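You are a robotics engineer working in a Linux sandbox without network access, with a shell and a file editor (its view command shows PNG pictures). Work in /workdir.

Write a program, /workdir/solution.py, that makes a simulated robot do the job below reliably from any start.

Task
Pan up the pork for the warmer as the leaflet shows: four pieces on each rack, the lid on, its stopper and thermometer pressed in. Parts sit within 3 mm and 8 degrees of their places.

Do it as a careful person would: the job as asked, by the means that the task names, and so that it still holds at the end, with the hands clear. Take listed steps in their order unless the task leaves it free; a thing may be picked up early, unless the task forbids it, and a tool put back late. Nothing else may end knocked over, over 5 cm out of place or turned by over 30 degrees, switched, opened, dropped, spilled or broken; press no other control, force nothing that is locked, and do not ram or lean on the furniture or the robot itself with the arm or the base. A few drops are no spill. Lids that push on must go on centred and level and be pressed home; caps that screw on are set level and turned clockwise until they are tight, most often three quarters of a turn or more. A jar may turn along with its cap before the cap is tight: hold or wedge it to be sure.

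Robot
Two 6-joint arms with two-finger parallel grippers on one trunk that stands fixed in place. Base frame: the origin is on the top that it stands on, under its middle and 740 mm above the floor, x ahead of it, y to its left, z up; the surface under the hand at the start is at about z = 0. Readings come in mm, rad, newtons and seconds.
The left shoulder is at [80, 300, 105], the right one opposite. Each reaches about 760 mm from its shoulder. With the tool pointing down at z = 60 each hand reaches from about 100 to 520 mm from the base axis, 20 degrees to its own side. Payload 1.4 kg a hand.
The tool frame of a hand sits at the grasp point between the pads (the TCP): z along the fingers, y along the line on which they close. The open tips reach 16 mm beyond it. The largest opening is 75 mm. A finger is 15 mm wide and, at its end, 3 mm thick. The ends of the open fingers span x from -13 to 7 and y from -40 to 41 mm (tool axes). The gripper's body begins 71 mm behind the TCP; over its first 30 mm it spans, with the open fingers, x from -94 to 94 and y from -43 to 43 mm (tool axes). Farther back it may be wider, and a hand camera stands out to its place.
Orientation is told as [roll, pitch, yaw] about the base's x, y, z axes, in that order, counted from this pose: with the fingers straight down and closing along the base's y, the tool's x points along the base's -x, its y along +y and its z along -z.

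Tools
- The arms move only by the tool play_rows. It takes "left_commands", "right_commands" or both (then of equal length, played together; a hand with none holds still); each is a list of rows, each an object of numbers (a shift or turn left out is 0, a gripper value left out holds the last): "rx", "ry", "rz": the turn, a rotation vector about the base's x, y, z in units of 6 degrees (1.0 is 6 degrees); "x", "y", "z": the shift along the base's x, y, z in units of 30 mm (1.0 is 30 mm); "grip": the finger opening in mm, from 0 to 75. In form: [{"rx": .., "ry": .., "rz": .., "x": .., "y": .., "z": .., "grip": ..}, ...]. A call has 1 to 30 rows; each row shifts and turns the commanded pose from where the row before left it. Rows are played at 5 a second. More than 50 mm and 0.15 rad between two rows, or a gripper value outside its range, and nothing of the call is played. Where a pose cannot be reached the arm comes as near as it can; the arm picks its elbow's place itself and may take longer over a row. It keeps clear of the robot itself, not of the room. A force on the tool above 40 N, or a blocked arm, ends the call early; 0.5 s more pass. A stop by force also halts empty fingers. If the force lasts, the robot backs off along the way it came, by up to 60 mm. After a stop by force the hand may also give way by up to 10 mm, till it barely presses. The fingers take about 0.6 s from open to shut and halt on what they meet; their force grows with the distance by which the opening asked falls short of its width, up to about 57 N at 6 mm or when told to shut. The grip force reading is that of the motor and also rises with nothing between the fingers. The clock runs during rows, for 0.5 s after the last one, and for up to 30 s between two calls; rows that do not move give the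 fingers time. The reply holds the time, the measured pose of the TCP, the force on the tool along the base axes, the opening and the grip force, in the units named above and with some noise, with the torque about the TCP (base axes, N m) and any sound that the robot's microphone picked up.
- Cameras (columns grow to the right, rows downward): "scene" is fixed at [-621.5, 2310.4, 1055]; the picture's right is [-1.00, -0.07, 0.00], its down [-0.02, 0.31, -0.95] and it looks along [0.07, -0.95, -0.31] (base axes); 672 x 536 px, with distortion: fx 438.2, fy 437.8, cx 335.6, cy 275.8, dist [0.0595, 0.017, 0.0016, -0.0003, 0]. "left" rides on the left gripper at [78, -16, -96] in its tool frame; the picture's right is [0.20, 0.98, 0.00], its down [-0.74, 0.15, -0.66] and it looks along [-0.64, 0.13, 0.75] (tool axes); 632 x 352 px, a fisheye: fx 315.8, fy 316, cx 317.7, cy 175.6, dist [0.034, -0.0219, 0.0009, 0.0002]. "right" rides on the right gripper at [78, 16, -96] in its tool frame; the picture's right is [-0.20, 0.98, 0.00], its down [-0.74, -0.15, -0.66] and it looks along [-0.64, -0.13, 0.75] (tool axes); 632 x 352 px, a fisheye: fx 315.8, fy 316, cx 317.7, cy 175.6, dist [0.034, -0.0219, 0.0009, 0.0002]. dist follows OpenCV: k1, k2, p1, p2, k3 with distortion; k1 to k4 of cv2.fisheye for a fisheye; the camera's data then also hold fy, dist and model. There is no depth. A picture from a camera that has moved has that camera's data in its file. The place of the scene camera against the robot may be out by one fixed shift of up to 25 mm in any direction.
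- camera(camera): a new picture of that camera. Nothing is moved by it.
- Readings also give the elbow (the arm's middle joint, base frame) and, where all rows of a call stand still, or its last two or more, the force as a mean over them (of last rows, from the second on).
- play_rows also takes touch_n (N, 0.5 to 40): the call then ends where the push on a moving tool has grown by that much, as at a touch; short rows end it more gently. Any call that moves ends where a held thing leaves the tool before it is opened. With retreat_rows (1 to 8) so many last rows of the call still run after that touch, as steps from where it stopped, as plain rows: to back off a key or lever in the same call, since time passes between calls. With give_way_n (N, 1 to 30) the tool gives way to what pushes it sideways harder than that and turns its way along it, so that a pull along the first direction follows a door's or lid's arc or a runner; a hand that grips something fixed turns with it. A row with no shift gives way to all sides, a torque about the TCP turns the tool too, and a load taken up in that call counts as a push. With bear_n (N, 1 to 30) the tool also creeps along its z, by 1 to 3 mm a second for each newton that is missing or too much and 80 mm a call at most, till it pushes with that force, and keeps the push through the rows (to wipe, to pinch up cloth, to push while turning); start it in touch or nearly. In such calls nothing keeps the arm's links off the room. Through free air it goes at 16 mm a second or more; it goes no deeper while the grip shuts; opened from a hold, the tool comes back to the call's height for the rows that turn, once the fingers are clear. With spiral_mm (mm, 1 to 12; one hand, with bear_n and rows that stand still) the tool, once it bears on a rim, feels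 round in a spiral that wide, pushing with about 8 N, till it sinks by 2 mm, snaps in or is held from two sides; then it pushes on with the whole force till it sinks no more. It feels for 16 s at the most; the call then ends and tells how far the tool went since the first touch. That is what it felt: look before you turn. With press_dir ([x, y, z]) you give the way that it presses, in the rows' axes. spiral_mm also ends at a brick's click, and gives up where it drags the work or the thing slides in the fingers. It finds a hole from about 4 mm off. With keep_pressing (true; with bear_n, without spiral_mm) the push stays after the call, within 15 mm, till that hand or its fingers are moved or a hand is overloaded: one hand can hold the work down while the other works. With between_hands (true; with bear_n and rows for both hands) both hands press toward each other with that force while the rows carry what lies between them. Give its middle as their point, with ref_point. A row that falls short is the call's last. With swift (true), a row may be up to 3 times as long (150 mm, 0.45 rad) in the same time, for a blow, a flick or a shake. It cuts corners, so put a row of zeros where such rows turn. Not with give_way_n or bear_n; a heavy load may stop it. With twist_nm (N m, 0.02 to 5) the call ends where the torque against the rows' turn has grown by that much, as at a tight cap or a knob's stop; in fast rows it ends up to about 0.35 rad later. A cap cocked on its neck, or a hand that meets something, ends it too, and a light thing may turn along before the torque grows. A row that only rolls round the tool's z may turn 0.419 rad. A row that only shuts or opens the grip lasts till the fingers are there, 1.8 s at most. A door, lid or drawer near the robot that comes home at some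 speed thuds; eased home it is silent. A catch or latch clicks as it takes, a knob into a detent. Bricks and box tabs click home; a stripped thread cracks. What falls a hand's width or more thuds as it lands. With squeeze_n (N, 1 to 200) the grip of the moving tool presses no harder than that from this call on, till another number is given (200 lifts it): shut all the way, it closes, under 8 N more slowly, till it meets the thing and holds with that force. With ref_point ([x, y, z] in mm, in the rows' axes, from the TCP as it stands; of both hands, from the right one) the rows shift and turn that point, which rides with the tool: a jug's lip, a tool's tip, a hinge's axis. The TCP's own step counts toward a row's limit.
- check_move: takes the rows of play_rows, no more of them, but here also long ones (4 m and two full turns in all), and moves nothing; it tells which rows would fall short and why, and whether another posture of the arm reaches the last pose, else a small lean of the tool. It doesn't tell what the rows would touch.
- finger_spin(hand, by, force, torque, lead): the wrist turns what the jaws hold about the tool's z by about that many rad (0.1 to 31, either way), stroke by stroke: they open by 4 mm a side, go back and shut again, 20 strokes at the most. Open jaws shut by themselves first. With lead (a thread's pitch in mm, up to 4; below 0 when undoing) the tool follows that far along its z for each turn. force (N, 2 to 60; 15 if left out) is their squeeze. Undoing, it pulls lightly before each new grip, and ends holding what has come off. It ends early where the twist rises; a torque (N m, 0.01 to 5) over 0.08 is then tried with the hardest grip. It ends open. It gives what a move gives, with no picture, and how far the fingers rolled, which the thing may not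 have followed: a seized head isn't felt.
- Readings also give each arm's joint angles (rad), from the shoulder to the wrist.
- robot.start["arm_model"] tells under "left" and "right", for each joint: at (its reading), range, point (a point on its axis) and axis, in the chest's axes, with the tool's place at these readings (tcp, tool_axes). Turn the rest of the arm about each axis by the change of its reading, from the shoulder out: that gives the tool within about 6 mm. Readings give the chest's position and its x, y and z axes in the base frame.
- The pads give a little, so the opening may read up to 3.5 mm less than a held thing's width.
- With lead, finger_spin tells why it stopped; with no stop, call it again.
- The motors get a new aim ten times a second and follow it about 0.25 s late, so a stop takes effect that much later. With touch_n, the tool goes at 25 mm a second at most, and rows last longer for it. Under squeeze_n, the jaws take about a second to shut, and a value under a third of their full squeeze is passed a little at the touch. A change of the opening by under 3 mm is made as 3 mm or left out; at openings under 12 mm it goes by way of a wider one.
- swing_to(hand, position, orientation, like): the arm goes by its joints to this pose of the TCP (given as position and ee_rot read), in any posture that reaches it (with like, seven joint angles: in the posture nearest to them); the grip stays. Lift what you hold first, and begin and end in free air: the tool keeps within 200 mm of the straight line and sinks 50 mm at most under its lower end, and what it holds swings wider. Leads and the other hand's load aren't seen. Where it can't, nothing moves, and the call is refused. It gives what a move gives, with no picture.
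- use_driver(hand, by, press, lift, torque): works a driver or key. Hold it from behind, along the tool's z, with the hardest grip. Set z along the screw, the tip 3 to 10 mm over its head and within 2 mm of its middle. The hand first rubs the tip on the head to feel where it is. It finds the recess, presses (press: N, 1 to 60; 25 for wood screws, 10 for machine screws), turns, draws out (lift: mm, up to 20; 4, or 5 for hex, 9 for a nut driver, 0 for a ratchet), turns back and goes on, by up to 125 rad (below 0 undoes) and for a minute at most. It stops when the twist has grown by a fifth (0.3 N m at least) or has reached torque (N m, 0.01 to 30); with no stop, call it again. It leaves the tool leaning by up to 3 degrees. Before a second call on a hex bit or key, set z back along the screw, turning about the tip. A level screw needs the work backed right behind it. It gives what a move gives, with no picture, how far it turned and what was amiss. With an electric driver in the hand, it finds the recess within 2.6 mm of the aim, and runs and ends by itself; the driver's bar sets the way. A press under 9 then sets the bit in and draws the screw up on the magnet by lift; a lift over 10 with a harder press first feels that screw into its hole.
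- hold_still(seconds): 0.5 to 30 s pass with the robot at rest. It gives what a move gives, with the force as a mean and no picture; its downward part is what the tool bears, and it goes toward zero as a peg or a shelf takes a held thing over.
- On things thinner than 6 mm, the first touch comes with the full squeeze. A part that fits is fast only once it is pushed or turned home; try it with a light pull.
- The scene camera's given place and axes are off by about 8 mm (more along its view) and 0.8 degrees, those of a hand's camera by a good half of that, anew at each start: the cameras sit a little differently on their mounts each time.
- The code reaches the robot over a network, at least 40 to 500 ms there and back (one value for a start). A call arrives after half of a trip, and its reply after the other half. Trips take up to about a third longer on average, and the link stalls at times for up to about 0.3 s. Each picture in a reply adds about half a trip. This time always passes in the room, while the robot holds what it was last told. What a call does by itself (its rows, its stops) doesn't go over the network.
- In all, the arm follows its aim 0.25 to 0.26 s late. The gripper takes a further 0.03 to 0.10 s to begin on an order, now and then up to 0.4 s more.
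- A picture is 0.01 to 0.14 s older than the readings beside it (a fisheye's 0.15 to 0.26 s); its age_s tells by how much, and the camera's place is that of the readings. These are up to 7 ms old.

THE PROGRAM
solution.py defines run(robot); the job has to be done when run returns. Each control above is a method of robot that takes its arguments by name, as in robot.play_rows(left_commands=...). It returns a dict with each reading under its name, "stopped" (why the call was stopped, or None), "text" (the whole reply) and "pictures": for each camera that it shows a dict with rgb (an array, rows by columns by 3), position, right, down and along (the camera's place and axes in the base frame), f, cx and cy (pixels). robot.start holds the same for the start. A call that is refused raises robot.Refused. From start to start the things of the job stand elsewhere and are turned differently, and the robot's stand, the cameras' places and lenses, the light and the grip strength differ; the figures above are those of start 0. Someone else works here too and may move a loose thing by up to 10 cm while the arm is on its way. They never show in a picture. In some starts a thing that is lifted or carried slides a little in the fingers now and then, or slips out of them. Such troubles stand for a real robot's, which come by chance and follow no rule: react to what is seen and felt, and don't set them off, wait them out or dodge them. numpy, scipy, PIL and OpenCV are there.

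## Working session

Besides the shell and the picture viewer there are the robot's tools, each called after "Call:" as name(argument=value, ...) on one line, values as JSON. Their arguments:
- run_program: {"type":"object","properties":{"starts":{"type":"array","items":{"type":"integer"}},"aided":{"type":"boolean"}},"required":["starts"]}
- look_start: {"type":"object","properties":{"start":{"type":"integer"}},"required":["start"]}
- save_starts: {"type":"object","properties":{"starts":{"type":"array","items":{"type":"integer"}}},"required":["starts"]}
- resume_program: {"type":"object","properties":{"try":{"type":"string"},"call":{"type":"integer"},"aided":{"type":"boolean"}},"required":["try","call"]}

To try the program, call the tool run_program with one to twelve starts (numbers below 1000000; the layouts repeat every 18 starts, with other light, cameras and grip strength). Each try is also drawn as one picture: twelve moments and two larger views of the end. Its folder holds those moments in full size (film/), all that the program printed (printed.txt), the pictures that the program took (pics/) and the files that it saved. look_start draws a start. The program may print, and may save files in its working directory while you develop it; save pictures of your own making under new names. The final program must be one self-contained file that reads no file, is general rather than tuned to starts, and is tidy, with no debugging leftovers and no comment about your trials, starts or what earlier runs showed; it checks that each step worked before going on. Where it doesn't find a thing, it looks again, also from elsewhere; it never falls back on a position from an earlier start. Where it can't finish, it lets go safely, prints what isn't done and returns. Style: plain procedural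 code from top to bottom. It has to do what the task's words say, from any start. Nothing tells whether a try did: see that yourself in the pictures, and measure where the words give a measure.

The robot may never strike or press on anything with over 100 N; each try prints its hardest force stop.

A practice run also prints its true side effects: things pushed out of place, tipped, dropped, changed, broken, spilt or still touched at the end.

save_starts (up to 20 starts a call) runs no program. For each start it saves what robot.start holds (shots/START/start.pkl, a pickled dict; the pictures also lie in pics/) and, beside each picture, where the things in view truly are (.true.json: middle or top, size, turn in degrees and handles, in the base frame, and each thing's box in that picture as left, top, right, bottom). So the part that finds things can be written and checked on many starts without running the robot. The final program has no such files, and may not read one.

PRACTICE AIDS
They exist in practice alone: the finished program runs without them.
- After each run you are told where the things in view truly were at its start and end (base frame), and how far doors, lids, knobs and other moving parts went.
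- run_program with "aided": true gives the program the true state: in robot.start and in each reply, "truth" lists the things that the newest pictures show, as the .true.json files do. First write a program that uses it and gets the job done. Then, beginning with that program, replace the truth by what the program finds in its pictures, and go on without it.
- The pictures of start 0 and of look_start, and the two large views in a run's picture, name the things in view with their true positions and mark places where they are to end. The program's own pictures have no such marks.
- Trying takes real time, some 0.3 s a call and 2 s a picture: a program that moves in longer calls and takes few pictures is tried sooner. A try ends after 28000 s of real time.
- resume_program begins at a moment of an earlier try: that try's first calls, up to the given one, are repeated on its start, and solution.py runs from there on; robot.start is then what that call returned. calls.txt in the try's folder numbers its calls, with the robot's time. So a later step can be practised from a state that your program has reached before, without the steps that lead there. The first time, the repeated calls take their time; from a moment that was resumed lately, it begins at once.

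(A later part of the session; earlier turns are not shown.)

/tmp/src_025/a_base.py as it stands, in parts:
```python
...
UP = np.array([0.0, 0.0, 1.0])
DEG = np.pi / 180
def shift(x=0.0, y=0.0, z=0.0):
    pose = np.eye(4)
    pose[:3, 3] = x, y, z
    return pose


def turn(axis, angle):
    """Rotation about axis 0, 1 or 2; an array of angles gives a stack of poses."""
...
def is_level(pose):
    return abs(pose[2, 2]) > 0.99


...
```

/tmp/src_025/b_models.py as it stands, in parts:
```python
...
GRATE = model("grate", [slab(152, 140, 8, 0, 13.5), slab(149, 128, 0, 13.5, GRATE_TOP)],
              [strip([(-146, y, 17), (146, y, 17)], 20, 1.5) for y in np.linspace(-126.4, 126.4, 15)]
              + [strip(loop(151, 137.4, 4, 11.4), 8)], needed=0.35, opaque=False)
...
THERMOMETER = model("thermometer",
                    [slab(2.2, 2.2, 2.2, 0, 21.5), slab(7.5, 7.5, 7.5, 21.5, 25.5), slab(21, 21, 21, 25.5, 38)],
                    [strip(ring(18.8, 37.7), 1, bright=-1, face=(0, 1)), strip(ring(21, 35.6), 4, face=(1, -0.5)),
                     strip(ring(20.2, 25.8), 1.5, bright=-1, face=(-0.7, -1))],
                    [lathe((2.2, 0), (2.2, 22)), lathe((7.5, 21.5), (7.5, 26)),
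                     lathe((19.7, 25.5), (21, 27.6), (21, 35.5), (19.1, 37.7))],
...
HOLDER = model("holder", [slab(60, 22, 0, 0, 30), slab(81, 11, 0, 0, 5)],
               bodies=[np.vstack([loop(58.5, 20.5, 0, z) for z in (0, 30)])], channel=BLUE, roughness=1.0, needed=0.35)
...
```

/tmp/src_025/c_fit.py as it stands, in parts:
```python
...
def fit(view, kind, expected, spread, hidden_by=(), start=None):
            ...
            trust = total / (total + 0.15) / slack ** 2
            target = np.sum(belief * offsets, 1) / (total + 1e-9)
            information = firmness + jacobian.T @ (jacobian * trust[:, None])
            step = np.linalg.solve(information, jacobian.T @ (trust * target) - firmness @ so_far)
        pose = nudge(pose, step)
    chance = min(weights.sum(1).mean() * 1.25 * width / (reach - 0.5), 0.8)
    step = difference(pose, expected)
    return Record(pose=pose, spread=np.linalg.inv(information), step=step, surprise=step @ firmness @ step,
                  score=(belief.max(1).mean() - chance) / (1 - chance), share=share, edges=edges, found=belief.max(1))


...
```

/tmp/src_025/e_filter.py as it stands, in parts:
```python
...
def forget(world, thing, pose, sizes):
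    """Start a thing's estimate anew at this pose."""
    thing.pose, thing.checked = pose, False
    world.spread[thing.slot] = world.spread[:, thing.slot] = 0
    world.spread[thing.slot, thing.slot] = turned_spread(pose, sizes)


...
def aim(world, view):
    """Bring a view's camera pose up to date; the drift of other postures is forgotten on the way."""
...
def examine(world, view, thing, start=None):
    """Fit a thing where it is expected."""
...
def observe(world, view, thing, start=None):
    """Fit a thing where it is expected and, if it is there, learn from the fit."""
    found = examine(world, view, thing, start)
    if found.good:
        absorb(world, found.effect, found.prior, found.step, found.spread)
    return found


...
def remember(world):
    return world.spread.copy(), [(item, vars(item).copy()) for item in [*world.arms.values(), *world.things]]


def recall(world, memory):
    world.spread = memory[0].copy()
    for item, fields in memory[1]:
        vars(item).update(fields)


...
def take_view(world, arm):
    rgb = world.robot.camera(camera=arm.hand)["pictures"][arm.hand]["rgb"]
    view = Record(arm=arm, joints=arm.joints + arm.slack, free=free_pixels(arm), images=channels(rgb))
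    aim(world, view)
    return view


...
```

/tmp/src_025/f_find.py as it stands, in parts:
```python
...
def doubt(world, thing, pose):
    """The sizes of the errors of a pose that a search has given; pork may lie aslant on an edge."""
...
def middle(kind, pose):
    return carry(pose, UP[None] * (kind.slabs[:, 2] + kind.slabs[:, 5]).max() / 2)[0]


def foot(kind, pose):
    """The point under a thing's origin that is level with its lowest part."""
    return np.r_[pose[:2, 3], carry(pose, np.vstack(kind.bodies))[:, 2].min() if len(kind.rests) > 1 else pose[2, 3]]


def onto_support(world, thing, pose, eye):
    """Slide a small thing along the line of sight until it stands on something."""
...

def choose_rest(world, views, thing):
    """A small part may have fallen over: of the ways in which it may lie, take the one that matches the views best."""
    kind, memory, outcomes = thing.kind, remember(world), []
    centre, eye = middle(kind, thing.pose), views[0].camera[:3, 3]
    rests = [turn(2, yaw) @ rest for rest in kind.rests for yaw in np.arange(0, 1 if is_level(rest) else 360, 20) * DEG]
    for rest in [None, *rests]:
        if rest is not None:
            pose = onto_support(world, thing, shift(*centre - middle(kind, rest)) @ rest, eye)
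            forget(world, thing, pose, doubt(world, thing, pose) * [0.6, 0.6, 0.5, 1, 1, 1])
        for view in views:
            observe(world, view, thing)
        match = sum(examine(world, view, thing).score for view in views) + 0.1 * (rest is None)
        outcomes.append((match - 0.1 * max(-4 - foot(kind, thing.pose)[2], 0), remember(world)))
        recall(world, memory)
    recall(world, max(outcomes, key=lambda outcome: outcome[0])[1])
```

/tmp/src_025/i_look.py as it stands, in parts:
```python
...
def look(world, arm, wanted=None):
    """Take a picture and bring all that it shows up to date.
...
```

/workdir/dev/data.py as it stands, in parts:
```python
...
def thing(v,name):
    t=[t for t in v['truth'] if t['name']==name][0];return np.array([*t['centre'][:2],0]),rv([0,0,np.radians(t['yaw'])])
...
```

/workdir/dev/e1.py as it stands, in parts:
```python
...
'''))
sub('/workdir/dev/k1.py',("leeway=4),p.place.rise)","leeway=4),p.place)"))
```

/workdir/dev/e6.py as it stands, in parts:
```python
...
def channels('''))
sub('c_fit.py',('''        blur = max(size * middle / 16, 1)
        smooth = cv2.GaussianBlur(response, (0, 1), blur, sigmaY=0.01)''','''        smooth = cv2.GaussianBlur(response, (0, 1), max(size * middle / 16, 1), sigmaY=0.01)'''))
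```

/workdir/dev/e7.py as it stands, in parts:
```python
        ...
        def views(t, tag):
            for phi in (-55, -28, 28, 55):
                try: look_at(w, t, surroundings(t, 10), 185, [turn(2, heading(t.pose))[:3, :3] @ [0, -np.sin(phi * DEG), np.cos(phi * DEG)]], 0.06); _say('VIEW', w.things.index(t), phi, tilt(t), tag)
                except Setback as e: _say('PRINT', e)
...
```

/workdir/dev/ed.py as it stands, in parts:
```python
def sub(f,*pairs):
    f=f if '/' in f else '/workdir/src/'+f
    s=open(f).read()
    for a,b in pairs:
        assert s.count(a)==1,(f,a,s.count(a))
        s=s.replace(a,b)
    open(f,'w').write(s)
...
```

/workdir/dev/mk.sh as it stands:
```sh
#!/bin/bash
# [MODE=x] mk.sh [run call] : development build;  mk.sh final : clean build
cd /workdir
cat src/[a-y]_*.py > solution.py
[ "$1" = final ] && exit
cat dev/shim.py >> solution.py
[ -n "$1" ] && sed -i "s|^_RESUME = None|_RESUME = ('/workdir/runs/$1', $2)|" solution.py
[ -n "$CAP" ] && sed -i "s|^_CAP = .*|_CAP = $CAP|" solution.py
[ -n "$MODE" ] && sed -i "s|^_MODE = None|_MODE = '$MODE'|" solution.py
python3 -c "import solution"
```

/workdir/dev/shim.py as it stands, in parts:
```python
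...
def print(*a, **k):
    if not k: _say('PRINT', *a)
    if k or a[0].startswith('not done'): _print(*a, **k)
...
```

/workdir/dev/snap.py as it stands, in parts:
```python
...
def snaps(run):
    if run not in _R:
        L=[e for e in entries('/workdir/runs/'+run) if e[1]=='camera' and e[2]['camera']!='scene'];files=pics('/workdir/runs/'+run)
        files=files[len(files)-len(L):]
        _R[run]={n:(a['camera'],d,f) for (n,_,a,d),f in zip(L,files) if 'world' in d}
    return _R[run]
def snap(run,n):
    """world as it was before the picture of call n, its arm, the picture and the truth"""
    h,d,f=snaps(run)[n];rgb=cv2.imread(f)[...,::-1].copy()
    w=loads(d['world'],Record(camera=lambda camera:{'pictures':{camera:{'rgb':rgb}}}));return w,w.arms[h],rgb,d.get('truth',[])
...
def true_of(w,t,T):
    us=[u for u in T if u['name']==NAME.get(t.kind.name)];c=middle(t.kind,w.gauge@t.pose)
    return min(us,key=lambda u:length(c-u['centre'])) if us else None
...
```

```bash
cd /workdir; cp -r src /tmp/src_026pre; cat > dev/cr1.py <<'E'
from snap import *
import re,glob,sys,lib
def choose2(world, views, thing, slope):
    kind, memory, outcomes = thing.kind, remember(world), []
    centre, eye = middle(kind, thing.pose), views[0].camera[:3, 3]
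    rests = [turn(2, yaw) @ rest for rest in kind.rests for yaw in np.arange(0, 1 if is_level(rest) else 360, 20) * DEG]
    for rest in [None, *rests]:
        if rest is not None:
            pose = onto_support(world, thing, shift(*centre - middle(kind, rest)) @ rest, eye)
            forget(world, thing, pose, doubt(world, thing, pose) * [0.6, 0.6, 0.5, 1, 1, 1])
        for view in views:
            observe(world, view, thing)
        match = sum(examine(world, view, thing).score for view in views) + 0.1 * (rest is None)
        fl=thing.pose[2,3]-onto_support(world, thing, thing.pose, middle(kind,thing.pose)+1000*UP)[2,3]
        outcomes.append((match - 0.1 * max(-4 - foot(kind, thing.pose)[2], 0), fl, thing.pose.copy()))
        recall(world, memory)
    return outcomes
for d in sorted(sum([glob.glob('/workdir/runs/'+p+'*') for p in sys.argv[1:]],[])):
    run=d.split('/')[-1]
    try: L=open(d+'/dev.txt').read().split('\n')
    except: continue
    for l in L:
        m=re.match(r'\[(\d+) .*REST (\w+)',l)
        if not m: continue
        n2=int(m[1]);S=snaps(run);n1=max(n for n in S if n<n2)
        w1,a1,_,T1=snap(run,n1);v1=take_view(w1,a1)
        w,a,_,T=snap(run,n2);t=[t for t in w.things if t.kind.name==m[2]][0]
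        v2=look(w,a,t);v1.arm=w.arms[a1.hand];aim(w,v1)
        O=choose2(w,[v1,v2],t,0);u=true_of(w,t,T+T1)
        o=max(O,key=lambda o:o[0]);n=max(O,key=lambda o:o[0]-.03*max(o[1]-8,0))
        f=lambda o:'%.2f fl %.0f tilt %.0f'%(o[0],o[1],np.degrees(np.arccos(np.clip(o[2][2,2],-1,1))))
        print(run,n2,m[2],'true',u and u['tilt'],'|',f(o),'' if o is n else '=> '+f(n),flush=True)
E
dev/mk.sh final; (OMP_NUM_THREADS=1 timeout 550 python3 dev/cr1.py 025 > /tmp/a.txt 2>&1 & OMP_NUM_THREADS=1 timeout 550 python3 dev/cr1.py 024 023 022 021 020 019 > /tmp/b.txt 2>&1; wait); cat /tmp/a.txt /tmp/b.txt
```

```text
025_start74 749 stopper true 0 | 1.97 fl 1 tilt 1 
025_start74 766 stopper true 0 | 2.01 fl 1 tilt 1 
025_start74 806 thermometer true 0 | 1.28 fl 1 tilt 2 
025_start75 658 stopper true 0 | 1.97 fl 1 tilt 1 
025_start75 694 thermometer true 0 | 1.42 fl 1 tilt 2 
025_start75 723 thermometer true 56 | 1.72 fl -2 tilt 57 
025_start76 643 stopper true 0 | 1.98 fl 2 tilt 1 
025_start76 682 stopper true 0 | 2.00 fl -4 tilt 0 
025_start76 713 thermometer true 0 | 1.09 fl 1 tilt 2 
025_start77 575 stopper true 0 | 1.89 fl 2 tilt 1 
025_start77 614 thermometer true 0 | 1.42 fl 1 tilt 4 
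025_start80 598 stopper true 0 | 1.95 fl 1 tilt 1 
025_start80 633 stopper true 0 | 1.98 fl 2 tilt 0 
025_start80 671 thermometer true 0 | 1.35 fl 1 tilt 3 
025_start83 563 stopper true 0 | 1.92 fl 1 tilt 1 
025_start83 606 thermometer true 0 | 1.38 fl 1 tilt 4 
025_start88 655 stopper true 0 | 2.02 fl 1 tilt 1 
025_start88 696 thermometer true 0 | 1.38 fl 1 tilt 3 
025_start89 738 stopper true 0 | 1.97 fl 2 tilt 1 
025_start89 777 thermometer true 0 | 1.42 fl 1 tilt 3 
025_start90 764 stopper true 0 | 1.90 fl 1 tilt 1 
025_start90 801 thermometer true 0 | 1.45 fl 5 tilt 3 
025_start91 680 stopper true 0 | 1.99 fl 2 tilt 1 
025_start91 719 thermometer true 0 | 1.41 fl 1 tilt 4 
025_start97 685 stopper true 0 | 1.88 fl 1 tilt 1 
025_start97 728 thermometer true 0 | 1.47 fl 23 tilt 177 
025_start97 734 thermometer true 0 | 1.11 fl 1 tilt 1 
025_start99 577 stopper true 0 | 1.94 fl 1 tilt 1 
025_start99 615 thermometer true 0 | 1.40 fl 1 tilt 5 
019_start39 7 thermometer true 0 | 1.63 fl 2 tilt 1 
019_start39 34 thermometer true 56 | 1.09 fl -1 tilt 56 
020_start37 79 stopper true 0 | 1.97 fl 1 tilt 1 
020_start37 194 stopper true 0 | 1.95 fl -0 tilt 1 
020_start37 232 thermometer true 0 | 1.52 fl 0 tilt 1 
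020_start37 329 thermometer true 0 | 1.50 fl 0 tilt 1 
020_start40 80 stopper true 0 | 1.92 fl 2 tilt 2 
020_start40 105 stopper true 0 | 1.97 fl 3 tilt 1 
020_start40 143 thermometer true 0 | 1.56 fl 2 tilt 1 
020_start40 251 thermometer true 56 | 1.51 fl -1 tilt 56 
020_start44 76 stopper true 0 | 1.96 fl 2 tilt 1 
020_start44 209 stopper true 105 | 1.52 fl -1 tilt 106 
020_start44 213 thermometer true 0 | 1.16 fl 0 tilt 1 
020_start44 219 thermometer true 0 | 1.29 fl 2 tilt 1 
020_start44 226 thermometer true 0 | 1.27 fl -0 tilt 1 
020_start48 73 stopper true 0 | 1.95 fl 1 tilt 1 
020_start48 82 stopper true 0 | 2.00 fl 2 tilt 1 
020_start48 177 stopper true 0 | 2.01 fl 2 tilt 1 
020_start48 220 thermometer true 0 | 1.41 fl 1 tilt 1 
020_start48 243 thermometer true 56 | 1.46 fl -0 tilt 57 
020_start48 252 thermometer true 56 | 1.55 fl -1 tilt 57 
020_start48 261 thermometer true 56 | 1.40 fl -3 tilt 57 
020_start48 268 thermometer true 56 | 1.33 fl -3 tilt 57 
020_start48 277 thermometer true 56 | 1.07 fl 0 tilt 57 
020_start48 286 thermometer true 56 | 1.51 fl -2 tilt 57 
020_start48 292 thermometer true 56 | 1.10 fl -0 tilt 57 
020_start48 299 thermometer true 56 | 1.39 fl -1 tilt 57 
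020_start48 308 thermometer true 56 | 1.46 fl -2 tilt 57 
020_start48 380 thermometer true 56 | 1.51 fl -2 tilt 57 
021_start54 992 stopper true 0 | 1.96 fl 1 tilt 0 
021_start54 1031 thermometer true 0 | 1.46 fl 4 tilt 3 
021_start55 793 stopper true 0 | 2.02 fl 2 tilt 0 
021_start55 833 thermometer true 0 | 1.44 fl 2 tilt 4 
021_start55 851 thermometer true 180 | 1.12 fl -2 tilt 176 
021_start55 857 thermometer true 180 | 1.28 fl -2 tilt 178 
021_start55 895 thermometer true 180 | 1.55 fl 2 tilt 180 
021_start55 901 thermometer true 180 | 1.47 fl 1 tilt 180 
021_start55 907 thermometer true 180 | 1.40 fl 1 tilt 179 
021_start55 914 thermometer true 180 | 1.47 fl 2 tilt 180 
021_start55 920 thermometer true 180 | 1.56 fl 1 tilt 179 
021_start55 926 thermometer true 180 | 1.45 fl 2 tilt 179 
021_start55 932 thermometer true 180 | 1.57 fl 0 tilt 179 
021_start55 938 thermometer true 180 | 1.36 fl 2 tilt 179 
021_start55 944 thermometer true 180 | 1.57 fl 2 tilt 180 
021_start55 950 thermometer true 180 | 1.49 fl 1 tilt 178 
021_start55 956 thermometer true 180 | 1.54 fl 3 tilt 180 
021_start55 991 thermometer true 180 | 1.55 fl 1 tilt 179 
021_start55 997 thermometer true 180 | 1.22 fl 2 tilt 180 
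021_start55 1003 thermometer true 180 | 1.56 fl 2 tilt 180 
021_start55 1009 thermometer true 180 | 1.54 fl 2 tilt 179 
021_start55 1015 thermometer true 180 | 1.51 fl 2 tilt 180 
021_start55 1021 thermometer true 180 | 1.53 fl 2 tilt 180 
021_start55 1027 thermometer true 180 | 1.55 fl 4 tilt 179 
021_start55 1033 thermometer true 180 | 1.43 fl 2 tilt 179 
021_start55 1039 thermometer true 180 | 1.50 fl 3 tilt 180 
021_start55 1045 thermometer true 180 | 1.55 fl 3 tilt 180 
021_start55 1052 thermometer true 180 | 1.37 fl 2 tilt 180 
021_start55 1110 thermometer true 168 | 1.43 fl -1 tilt 171 
021_start55 1120 thermometer true 168 | 1.35 fl -1 tilt 178 
021_start55 1126 thermometer true 168 | 1.46 fl -2 tilt 171 
021_start55 1133 thermometer true 168 | 1.28 fl -1 tilt 171 
021_start55 1139 thermometer true 168 | 1.33 fl -1 tilt 171 
021_start55 1146 thermometer true 168 | 1.31 fl -3 tilt 171 
021_start55 1153 thermometer true 168 | 1.46 fl -2 tilt 174 
021_start55 1160 thermometer true 168 | 1.69 fl -2 tilt 170 
021_start56 631 stopper true 0 | 1.97 fl 1 tilt 2 
021_start56 658 stopper true 0 | 1.96 fl -1 tilt 1 
021_start56 694 thermometer true 0 | 1.37 fl 0 tilt 4 
021_start57 835 stopper true 0 | 1.91 fl 1 tilt 1 
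021_start57 869 thermometer true 0 | 1.38 fl 0 tilt 3 
021_start57 907 thermometer true 56 | 1.35 fl -2 tilt 56 
021_start57 971 thermometer true 56 | 1.76 fl -3 tilt 57 
021_start58 557 stopper true 0 | 2.04 fl 2 tilt 1 
021_start58 593 thermometer true 0 | 1.34 fl 2 tilt 3 
021_start59 717 stopper true 0 | 2.02 fl 1 tilt 1 
021_start59 755 thermometer true 0 | 1.50 fl 1 tilt 3 
021_start60 837 stopper true 0 | 2.00 fl 1 tilt 1 
021_start60 872 stopper true 0 | 1.91 fl 0 tilt 1 
021_start60 911 thermometer true 0 | 1.43 fl 1 tilt 3 
021_start61 915 stopper true 0 | 1.97 fl 1 tilt 1 
021_start61 950 stopper true 0 | 1.90 fl -5 tilt 1 
021_start61 987 thermometer true 0 | 1.38 fl 1 tilt 0 
021_start62 770 stopper true 0 | 1.99 fl 1 tilt 1 
021_start62 795 stopper true 0 | 1.99 fl 1 tilt 0 
021_start62 837 thermometer true 0 | 1.27 fl 1 tilt 3 
021_start63 892 stopper true 0 | 1.96 fl 1 tilt 1 
021_start63 928 thermometer true 0 | 1.23 fl 1 tilt 1 
021_start64 964 stopper true 0 | 2.00 fl 1 tilt 2 
021_start64 1009 thermometer true 0 | 1.22 fl 1 tilt 3 
021_start65 725 stopper true 0 | 1.98 fl 1 tilt 1 
021_start65 764 thermometer true 0 | 1.32 fl 0 tilt 3 
022_start55 6 thermometer true 180 | 1.34 fl -2 tilt 179 
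022_start55 13 thermometer true 180 | 1.43 fl -2 tilt 179 
023_start55 6 thermometer true 180 | 1.34 fl -2 tilt 179 
023_start55 34 thermometer true 56 | 1.42 fl -2 tilt 57 
024_start66 815 stopper true 0 | 1.96 fl 1 tilt 1 
024_start66 853 thermometer true 0 | 1.20 fl 1 tilt 3 
024_start67 475 stopper true 0 | 1.81 fl 1 tilt 1 
024_start67 517 thermometer true 0 | 1.42 fl 1 tilt 4 
024_start68 546 stopper true 0 | 2.01 fl 2 tilt 1 
024_start68 581 thermometer true 0 | 1.26 fl 6 tilt 1 
024_start69 633 stopper true 0 | 1.92 fl 1 tilt 1 
024_start69 673 thermometer true 0 | 1.34 fl 5 tilt 4 
024_start70 765 stopper true 0 | 2.03 fl 1 tilt 2 
024_start70 806 thermometer true 0 | 1.46 fl 1 tilt 4 
```

```bash
cd /workdir; cat > dev/cr2.py <<'E'
import sys;sys.argv=sys.argv[:1]
from cr1 import *
run='025_start97';n2=728;S=snaps(run);n1=max(n for n in S if n<n2)
w1,a1,r1,T1=snap(run,n1);v1=take_view(w1,a1)
w,a,r2,T=snap(run,n2);t=[t for t in w.things if t.kind.name=='thermometer'][0]
v2=look(w,a,t);v1.arm=w.arms[a1.hand];aim(w,v1)
print(v1.camera[:3,3],v2.camera[:3,3],t.pose[:3,3]); print([u for u in T if 'therm' in u['name']]); print(one(w,HOLDER).pose[:3,3], one(w,GRATE).pose[:3,3], THERMOMETER.slabs, HOLDER.slabs)
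O=choose2(w,[v1,v2],t,0)
for o in O: print('%.2f fl %.0f tilt %.0f'%(o[0],o[1],np.degrees(np.arccos(np.clip(o[2][2,2],-1,1)))),o[2][:3,3].round())
cv2.imwrite('/workdir/v/a.jpg',np.hstack([r1,r2])[...,::-1])
E
OMP_NUM_THREADS=1 python3 dev/cr2.py
```

```text
[ 332.85 -296.12  270.89] [ 412.17 -382.14  160.04] [ 329.76 -287.11   61.63]
[{'name': 'pan thermometer', 'centre': [327.0, -293.0, 19.0], 'size': [42.0, 42.0, 38.0], 'yaw': -173.0, 'tilt': 0, 'foot_top_z': [0.0, 39.0]}]
[537.96 -33.76   0.05] [345.09 -95.62  -0.52] [[ 0.    0.   10.75  0.    0.   10.75  2.2    inf]
 [ 0.    0.   23.5   0.    0.    2.    7.5    inf]
 [ 0.    0.   31.75  0.    0.    6.25 21.     inf]] [[ 0.   0.  15.  60.  22.  15.   0.   inf]
 [ 0.   0.   2.5 81.  11.   2.5  0.   inf]]
1.47 fl 23 tilt 177 [ 330. -287.   62.]
0.89 fl 2 tilt 2 [ 331. -289.    3.]
0.39 fl 0 tilt 56 [ 330. -271.    2.]
0.33 fl 0 tilt 56 [ 325. -272.    2.]
0.23 fl 0 tilt 56 [ 320. -275.    2.]
0.28 fl 0 tilt 56 [ 317. -279.    2.]
0.30 fl 0 tilt 56 [ 315. -284.    2.]
0.31 fl 0 tilt 56 [ 315. -290.    2.]
0.24 fl 0 tilt 56 [ 317. -295.    2.]
0.26 fl 0 tilt 56 [ 320. -299.    2.]
0.20 fl 0 tilt 56 [ 325. -302.    2.]
0.38 fl 0 tilt 56 [ 330. -303.    2.]
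0.45 fl 0 tilt 56 [ 336. -302.    2.]
0.46 fl 0 tilt 56 [ 340. -299.    2.]
0.34 fl 0 tilt 56 [ 344. -295.    2.]
0.33 fl 0 tilt 56 [ 346. -290.    2.]
0.29 fl 0 tilt 56 [ 346. -284.    2.]
0.33 fl 0 tilt 56 [ 344. -279.    2.]
0.34 fl 0 tilt 56 [ 340. -275.    2.]
0.37 fl 0 tilt 56 [ 336. -272.    2.]
0.11 fl 0 tilt 90 [ 330. -268.   21.]
0.16 fl 0 tilt 90 [ 324. -269.   21.]
0.09 fl 0 tilt 90 [ 318. -273.   21.]
0.27 fl 0 tilt 90 [ 314. -278.   21.]
0.14 fl 0 tilt 90 [ 312. -284.   21.]
0.11 fl 0 tilt 90 [ 312. -290.   21.]
0.04 fl 0 tilt 90 [ 314. -297.   21.]
0.17 fl 0 tilt 90 [ 318. -302.   21.]
0.11 fl 0 tilt 90 [ 324. -305.   21.]
0.30 fl 0 tilt 90 [ 330. -306.   21.]
0.65 fl 9 tilt 91 [ 344. -305.   30.]
0.65 fl 9 tilt 91 [ 345. -305.   30.]
0.30 fl 0 tilt 90 [ 347. -297.   21.]
0.28 fl 0 tilt 90 [ 349. -290.   21.]
0.25 fl 0 tilt 90 [ 349. -284.   21.]
0.17 fl 0 tilt 90 [ 347. -278.   21.]
0.12 fl 0 tilt 90 [ 343. -273.   21.]
0.08 fl 0 tilt 90 [ 337. -269.   21.]
0.75 fl 4 tilt 179 [ 331. -289.   42.]
```

View /workdir/v/a.jpg

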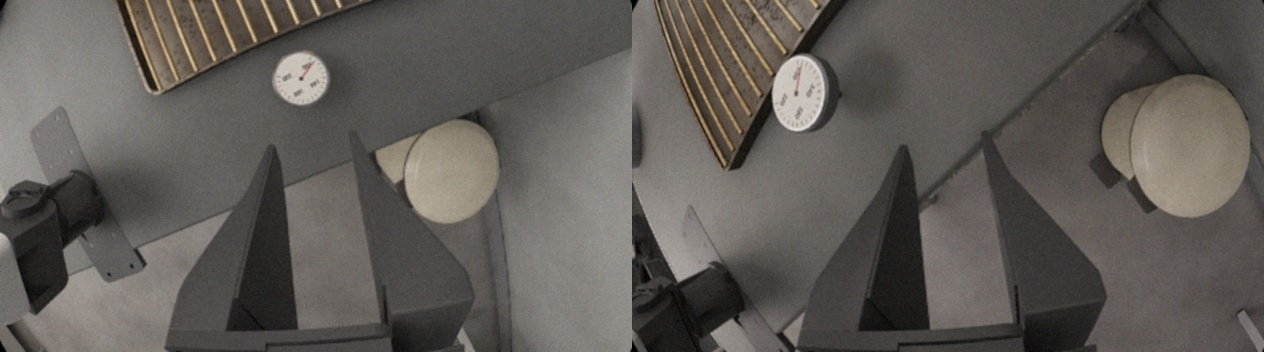

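```bash
cd /workdir; cat > /tmp/e.py <<'E'
import sys;sys.path.insert(0,'/workdir/dev')
from ed import *
sub('f_find.py',('''def choose_rest(world, views, thing):''','''def oddness(world, thing):
    """How much it speaks against a small part's pose that it is sunk in the table or floats in the air."""
    standing = onto_support(world, thing, thing.pose, thing.pose[:3, 3] + 1000 * UP)
    return 0.1 * max(-4 - foot(thing.kind, thing.pose)[2], 0) + 0.7 * (thing.pose[2, 3] - standing[2, 3] > 12)


def choose_rest(world, views, thing):'''),
('''match - 0.1 * max(-4 - foot(kind, thing.pose)[2], 0), remember''','''match - oddness(world, thing), remember'''))
sub('c_fit.py',(", share=share, edges=edges, found=belief.max(1))",", share=share)"))
E
python3 /tmp/e.py; dev/mk.sh final; python3 -c "import solution"; grep -n "oddness" solution.py; cat src/h_move.py src/g_space.py
```

```text
1036:def oddness(world, thing):
1054:        outcomes.append((match - oddness(world, thing), remember(world)))
# ------------------------------------------------------------------ moves

ROW_KEYS, ROW_UNIT = ("x", "y", "z", "rx", "ry", "rz"), np.array([30, 30, 30, 6 * DEG, 6 * DEG, 6 * DEG])
PARKED = np.array([-1.3, -0.3, 1.5, 1.4, 1.57, 0.0])
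STIFFNESS = np.array([80, 80, 80, 10, 10, 10])


def send(world, arm, steps, opening=None, **options):
    """Play up to 30 shifts and turns of the tool."""
    grip = {} if opening is None else {"grip": float(opening)}
    rows = [dict(zip(ROW_KEYS, (step / ROW_UNIT).tolist()), **grip) for step in steps]
    try:
        return note(world, world.robot.play_rows(**{arm.hand + "_commands": rows}, **options))
    except world.robot.Refused as refusal:
        raise Setback(f"a move was refused: {refusal}") from refusal


def shortfall(reply):
    return max(map(float, re.findall(r"short by ([\d.]+) mm", reply["text"])), default=0.0)


def has_grip(arm):
    return max(arm.family.width - 5, 2) < arm.opening < arm.family.width + 6


def play(world, arm, steps, opening=None, **options):
    """Play shifts and turns of the tool; any stop is a setback."""
    for first in range(0, len(steps), 30):
        reply = send(world, arm, steps[first:first + 30], opening, **options)
        if reply["stopped"]:
            raise Setback(f"the {arm.hand} arm was stopped: {reply['stopped']}")
        if arm.held and not has_grip(arm):
            raise Setback(f"the {arm.held.kind.name} has slipped")
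        if shortfall(reply) > 6:
            raise Setback(f"the {arm.hand} arm fell short of its goal")


def weight(arm):
    return 9.81 * arm.held.kind.mass if arm.held else 0.0


def braced(arm, joints, push=0.0):
    """The angles to command so that the soft joints stay at these under the load and a push straight down."""
    frames = true_links(arm, joints)
    per_newton = (weight_torques(arm.hand, frames, 1 / 9.81) - weight_torques(arm.hand, frames)) / STIFFNESS
    return joints + np.multiply(push - weight(arm), per_newton)


def steps_through(arm, postures):
    tools = links(arm.hand, postures)[:, 6]
    return [difference(after, before) for before, after in zip(tools, tools[1:])]


def eased(rows):
    """Shares of a way at the ends of at least this many rows, of which the first and the last are short."""
    sizes = np.r_[0, 0.5, np.ones(max(int(np.ceil(rows)) - 1, 0)), 0.5]
    return np.cumsum(sizes) / sizes.sum()


def travel(world, arm, goal, opening=None):
    """Go to a posture by a free way."""
    if joint_room(goal) < 0:
        raise Setback(f"out of the {arm.hand} arm's reach")
    for _ in range(2):
        postures = braced(arm, route(world, arm, goal, opening or 0))
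        pace, steps = (32, 0.1) if arm.held else (46, 0.14), []
        for start, end in zip(postures, postures[1:]):
            shares = np.linspace(0, 1, 40)
            bits = np.reshape(steps_through(arm, start + np.outer(shares, end - start)), (-1, 2, 3))
            rows = np.r_[0, np.cumsum((length(bits) / pace).max(1))]
            shares = np.interp(eased(rows[-1]) * rows[-1], rows, shares)
            steps += steps_through(arm, start + np.outer(shares, end - start))
        play(world, arm, steps + [np.zeros(6)], opening)
        if length(steps_through(arm, np.array([arm.joints, goal]))[0][:3]) < 20:
            break


def step_to(arm, tool):
    """The shift and turn to command so that the tool truly gets to this pose."""
    joints = joints_for(arm, tool) - arm.slack
    if joint_room(joints) < -0.03:
        raise Setback(f"out of the {arm.hand} arm's reach")
    return steps_through(arm, braced(arm, np.array([arm.joints, joints])))[0]


def slide(world, arm, tool, pace=15.0, **options):
    """Move the tool straight to a pose, by pace mm a row; gives the step that was commanded."""
    step = step_to(arm, tool)
    shares = np.diff(eased(max(length(step[:3]) / pace, length(step[3:]) / 0.06)))
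    play(world, arm, np.r_[shares, 0][:, None] * step, **options)
    return step


def settle(world, arm, tool, within=0.6):
    """Take out what friction and sag have left of a move; false, and eased off again, if something is in the way."""
    lag = np.zeros(6)
    for allowed in within * np.linspace(1, 2.6, 10):
        if length(step_to(arm, tool) * [1, 1, 0.5, 40, 40, 40]) < allowed:
            break
        slide(world, arm, tool)
        lag += step_to(arm, tool)
        if length(lag[:3]) > 11:
            play(world, arm, [-lag / 3] * 3)
            return False
    return True


def grip(world, arm, opening, squeeze=200):
    play(world, arm, [np.zeros(6)], opening, squeeze_n=squeeze)


def take_weight(world, arm):
    """Brace the arm for the thing that it has just gripped, without moving the tool."""
    postures = braced(arm, arm.joints, np.linspace(weight(arm), 0, 3)[:, None])
    play(world, arm, steps_through(arm, postures) + [np.zeros(6)])


def can_be_commanded(arm, postures, opening):
    """Which postures the robot accepts as an aim: those within its joints' ranges and clear of its own body."""
    return (joint_room(postures) > 0) & (clearance(arm, postures, FIXTURES, opening) > 6)


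def press(world, arm, most):
    """Push straight down, harder and harder, and ease off again; true if something snapped home."""
    postures, snapped, done = braced(arm, arm.joints, np.arange(0, most + 1, 2)[:, None]), False, 0
    last = np.r_[can_be_commanded(arm, postures, arm.opening), False].argmin() - 1
    while not snapped and done < last:
        reply = send(world, arm, steps_through(arm, postures[done:min(done + 2, last) + 1]) + [np.zeros(6)])
        snapped = "snap" in reply["text"]
        if reply["stopped"]:
            return snapped
        if shortfall(reply) > 3:
            break
        done = min(done + 2, last)
    play(world, arm, steps_through(arm, postures[np.r_[done:0:-2, 0]]) + [np.zeros(6)])
    return snapped


def make_room(world, arm):
    """Get the other arm out of this one's way."""
    other = other_arm(world, arm)
    if length((other.joints - PARKED) * LEVERS) > 40:
        travel(world, other, PARKED)


# ------------------------------------------------------------------ free space

WALL_X = 768.0
TABLE = (shift(), np.array([slab(1500, 1500, 0, -500, 0)]))
WALL = (shift(WALL_X), np.array([slab(500, 1500, 0, 0, 1500, 500)]))
TRUNK = np.array([slab(55, 55, 55, 0, 110), slab(32, 32, 32, 0, 900)])
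SHOULDER = np.array([slab(100, 36, 0, -105, -98), slab(40, 40, 40, -105, 35), slab(85, 85, 85, -30, 45)])
FIXTURES = [(shift(), TRUNK)] + [(mount(hand), SHOULDER) for hand in SIDE]
UPPER_ARM_BALLS = [(1, 0, 0, z, 36) for z in (70, 105, 140, 175, 210)]
ARM_BALLS = ([(2, 0, 0, 0, 42)] + [(2, -60, 0, z, 34) for z in (45, 95, 145, 195, 245)]
             + [(3, 0, 0, 37, 36), (4, 0, 0, 0, 36), (5, 0, 0, 42, 32)])
FINGER_HEEL = ((-76, -54), (-90, -58))
LEVERS = np.array([400, 400, 350, 230, 190, 130])
MARGIN_ON_THE_WAY, BENT_ELBOW = 18.0, 0.75


def hand_balls(arm, opening):
    """Balls that fill the gripper and its camera, as rows of link, x, y, z and radius."""
    balls = [(x, y, -86, 16) for x in (-9, -32, -55, -78) for y in (-27, 0, 27)]
    balls += [(25, 0, -105, 18), (55, 0, -112, 18)]
    balls += [(*carry(arm.camera, np.array([[x, y, -12]]))[0], 13) for x in (-9, 9) for y in (-9, 9)]
    for z in (14.5, 10, 5, 0, -6, -13, -21, -30, -40, -51, -63):
        back, radius = (np.interp(-z, (-16, 10.4, 53.3), values) for values in ((-5.5, -27, -64), (1.3, 3.8, 12.7)))
        count = round((6.7 - back) / max(2 * radius, 5) + 0.5)
        balls += [(x, side * (opening / 2 + radius), z, radius) for side in (1, -1)
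                  for x in np.linspace(back + radius, 6.7 - radius, count)]
    balls += [(x, side * (opening / 2 + y), z, 5.5) for x, z in FINGER_HEEL for y in (5.5, 20) for side in (1, -1)]
    return np.insert(balls, 0, 6, axis=1)


def hull(kind):
    """Points on the edges of a thing's slabs."""
    spacing = np.clip(kind.slabs[:, 3:5].max() / 6, 8, 18)
    return np.vstack([strip(loop(half_x + corner, half_y + corner, corner, z + side * half_z, x, y), spacing)[:, :3]
                      for x, y, z, half_x, half_y, half_z, corner, _ in kind.slabs for side in (-1, 1)])


def placed_balls(frames, balls):
    balls = np.array(balls, float)
    frames = frames[..., balls[:, 0].astype(int), :3, :]
    return np.einsum("...ij,...j->...i", frames[..., :3], balls[:, 1:4]) + frames[..., 3], balls[:, 4]


def obstacles(world, skip=None):
    return [TABLE, WALL] + FIXTURES + solids(thing for thing in world.things if thing is not skip) + world.unexplored


def other_arm(world, arm):
    return world.arms["left" if arm.hand == "right" else "right"]


def as_solid(arm):
    balls = UPPER_ARM_BALLS + ARM_BALLS + [(6, x, 0, z, 48) for x, z in ((-55, -75), (0, -75), (65, -100), (-10, -20))]
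    centres, radii = placed_balls(true_links(arm, arm.joints), balls)
    return shift(), np.array([slab(r, r, r, z - r, z + r, x, y) for (x, y, z), r in zip(centres, radii)])


def clearance(arm, joints, around, opening, load=None):
    """The gap that the arm, and the points of a load in its tool frame, leave at each of these postures."""
    balls = [ARM_BALLS, hand_balls(arm, opening)]
    if load is not None:
        balls.append(np.c_[np.full(len(load), 6), load, np.zeros(len(load))])
    gaps, beyond_robot = [], [solid for solid in around if not any(solid is fixture for fixture in FIXTURES)]
    for batch in np.array_split(joints, len(joints) // 100 + 1):
        frames = true_links(arm, batch)
        centres, radii = placed_balls(frames, np.vstack(balls))
        gap = distance_to(around, centres, 62)
        own, own_radii = placed_balls(frames, UPPER_ARM_BALLS)
        hand = slice(len(ARM_BALLS), None)
        gap[:, hand] = np.minimum(gap[:, hand], (length(centres[:, hand, None] - own[:, None]) - own_radii).min(-1))
        gaps.append(np.hstack([gap - radii, distance_to(beyond_robot, own, 62) - own_radii]).min(-1))
    return np.concatenate(gaps)


def like_failures(arm, tools):
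    """How much these poses of the tool resemble those in which something went wrong."""
    return sum(np.exp(-np.sum(((tools - failed)[..., :3, :] / [0.4, 0.4, 0.4, 100]) ** 2, (-2, -1)))
               for failed in arm.failures)


def load_of(arm):
    return carry(arm.held.grip, hull(arm.held.kind)) if arm.held else None


def route(world, arm, goal, opening):
    """Postures from the present one to goal whose straight connections are free and keep a load level."""
    around = obstacles(world, arm.held) + [as_solid(other_arm(world, arm))]
    ends, load, opening = np.array([arm.joints, goal]), load_of(arm), max(opening, arm.opening)
    end_gaps = clearance(arm, ends, around, opening, load) - 1.5

    def tilts(joints):
        return np.arccos(np.clip((links(arm.hand, joints)[:, 6] @ arm.held.grip)[:, 2, 2], -1, 1))

    def free(joints):
        needed = np.minimum((end_gaps + 0.08 * length((joints[:, None] - ends) * LEVERS)).min(1), MARGIN_ON_THE_WAY)
        level = tilts(joints) < tilts(ends).max() + leeway * arm.held.kind.sway if arm.held else True
        return level & (clearance(arm, joints, around, opening, load) > needed)

    def connected(first, second):
        return free(np.linspace(first, second, int(length((second - first) * LEVERS) / 12) + 2)).all()

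    for leeway, count, power in ((1, 400, 1), (1, 2000, 2), (2, 2000, 2), (3, 2000, 2)):
        if connected(*ends):
            return ends
        shares = np.clip(world.random.uniform(-0.3, 1.3, (count, 1)), 0, 1)
        strays = world.random.normal((0, -0.2, -0.1, 0, 0, 0), 0.35, (count, 6))
        vias = ends[0] + shares * (ends[1] - ends[0]) + strays * world.random.uniform(0.2, 1.3, (count, 1))
        vias = vias[(joint_room(vias) > 0.08) & (vias[:, 2] > min(BENT_ELBOW, *ends[:, 2]))]
        nodes = np.vstack([ends, vias[free(vias)][:90 * power]])
        costs, checked = (length((nodes[:, None] - nodes) * LEVERS) + 80) ** power, set()
        while len(checked) < 300:
            totals, previous = dijkstra(costs, indices=1, return_predecessors=True)
            if np.isinf(totals[0]):
                break
            path = [0]
            while path[-1] != 1:
                path.append(previous[path[-1]])
            for edge in set(zip(path, path[1:])) - checked:
                checked.add(edge)
                if not connected(*nodes[list(edge)]):
                    costs[edge] = costs[edge[::-1]] = np.inf
                    break
            else:
                return nodes[path]
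    raise Setback("no free way for the " + arm.hand + " arm")
```

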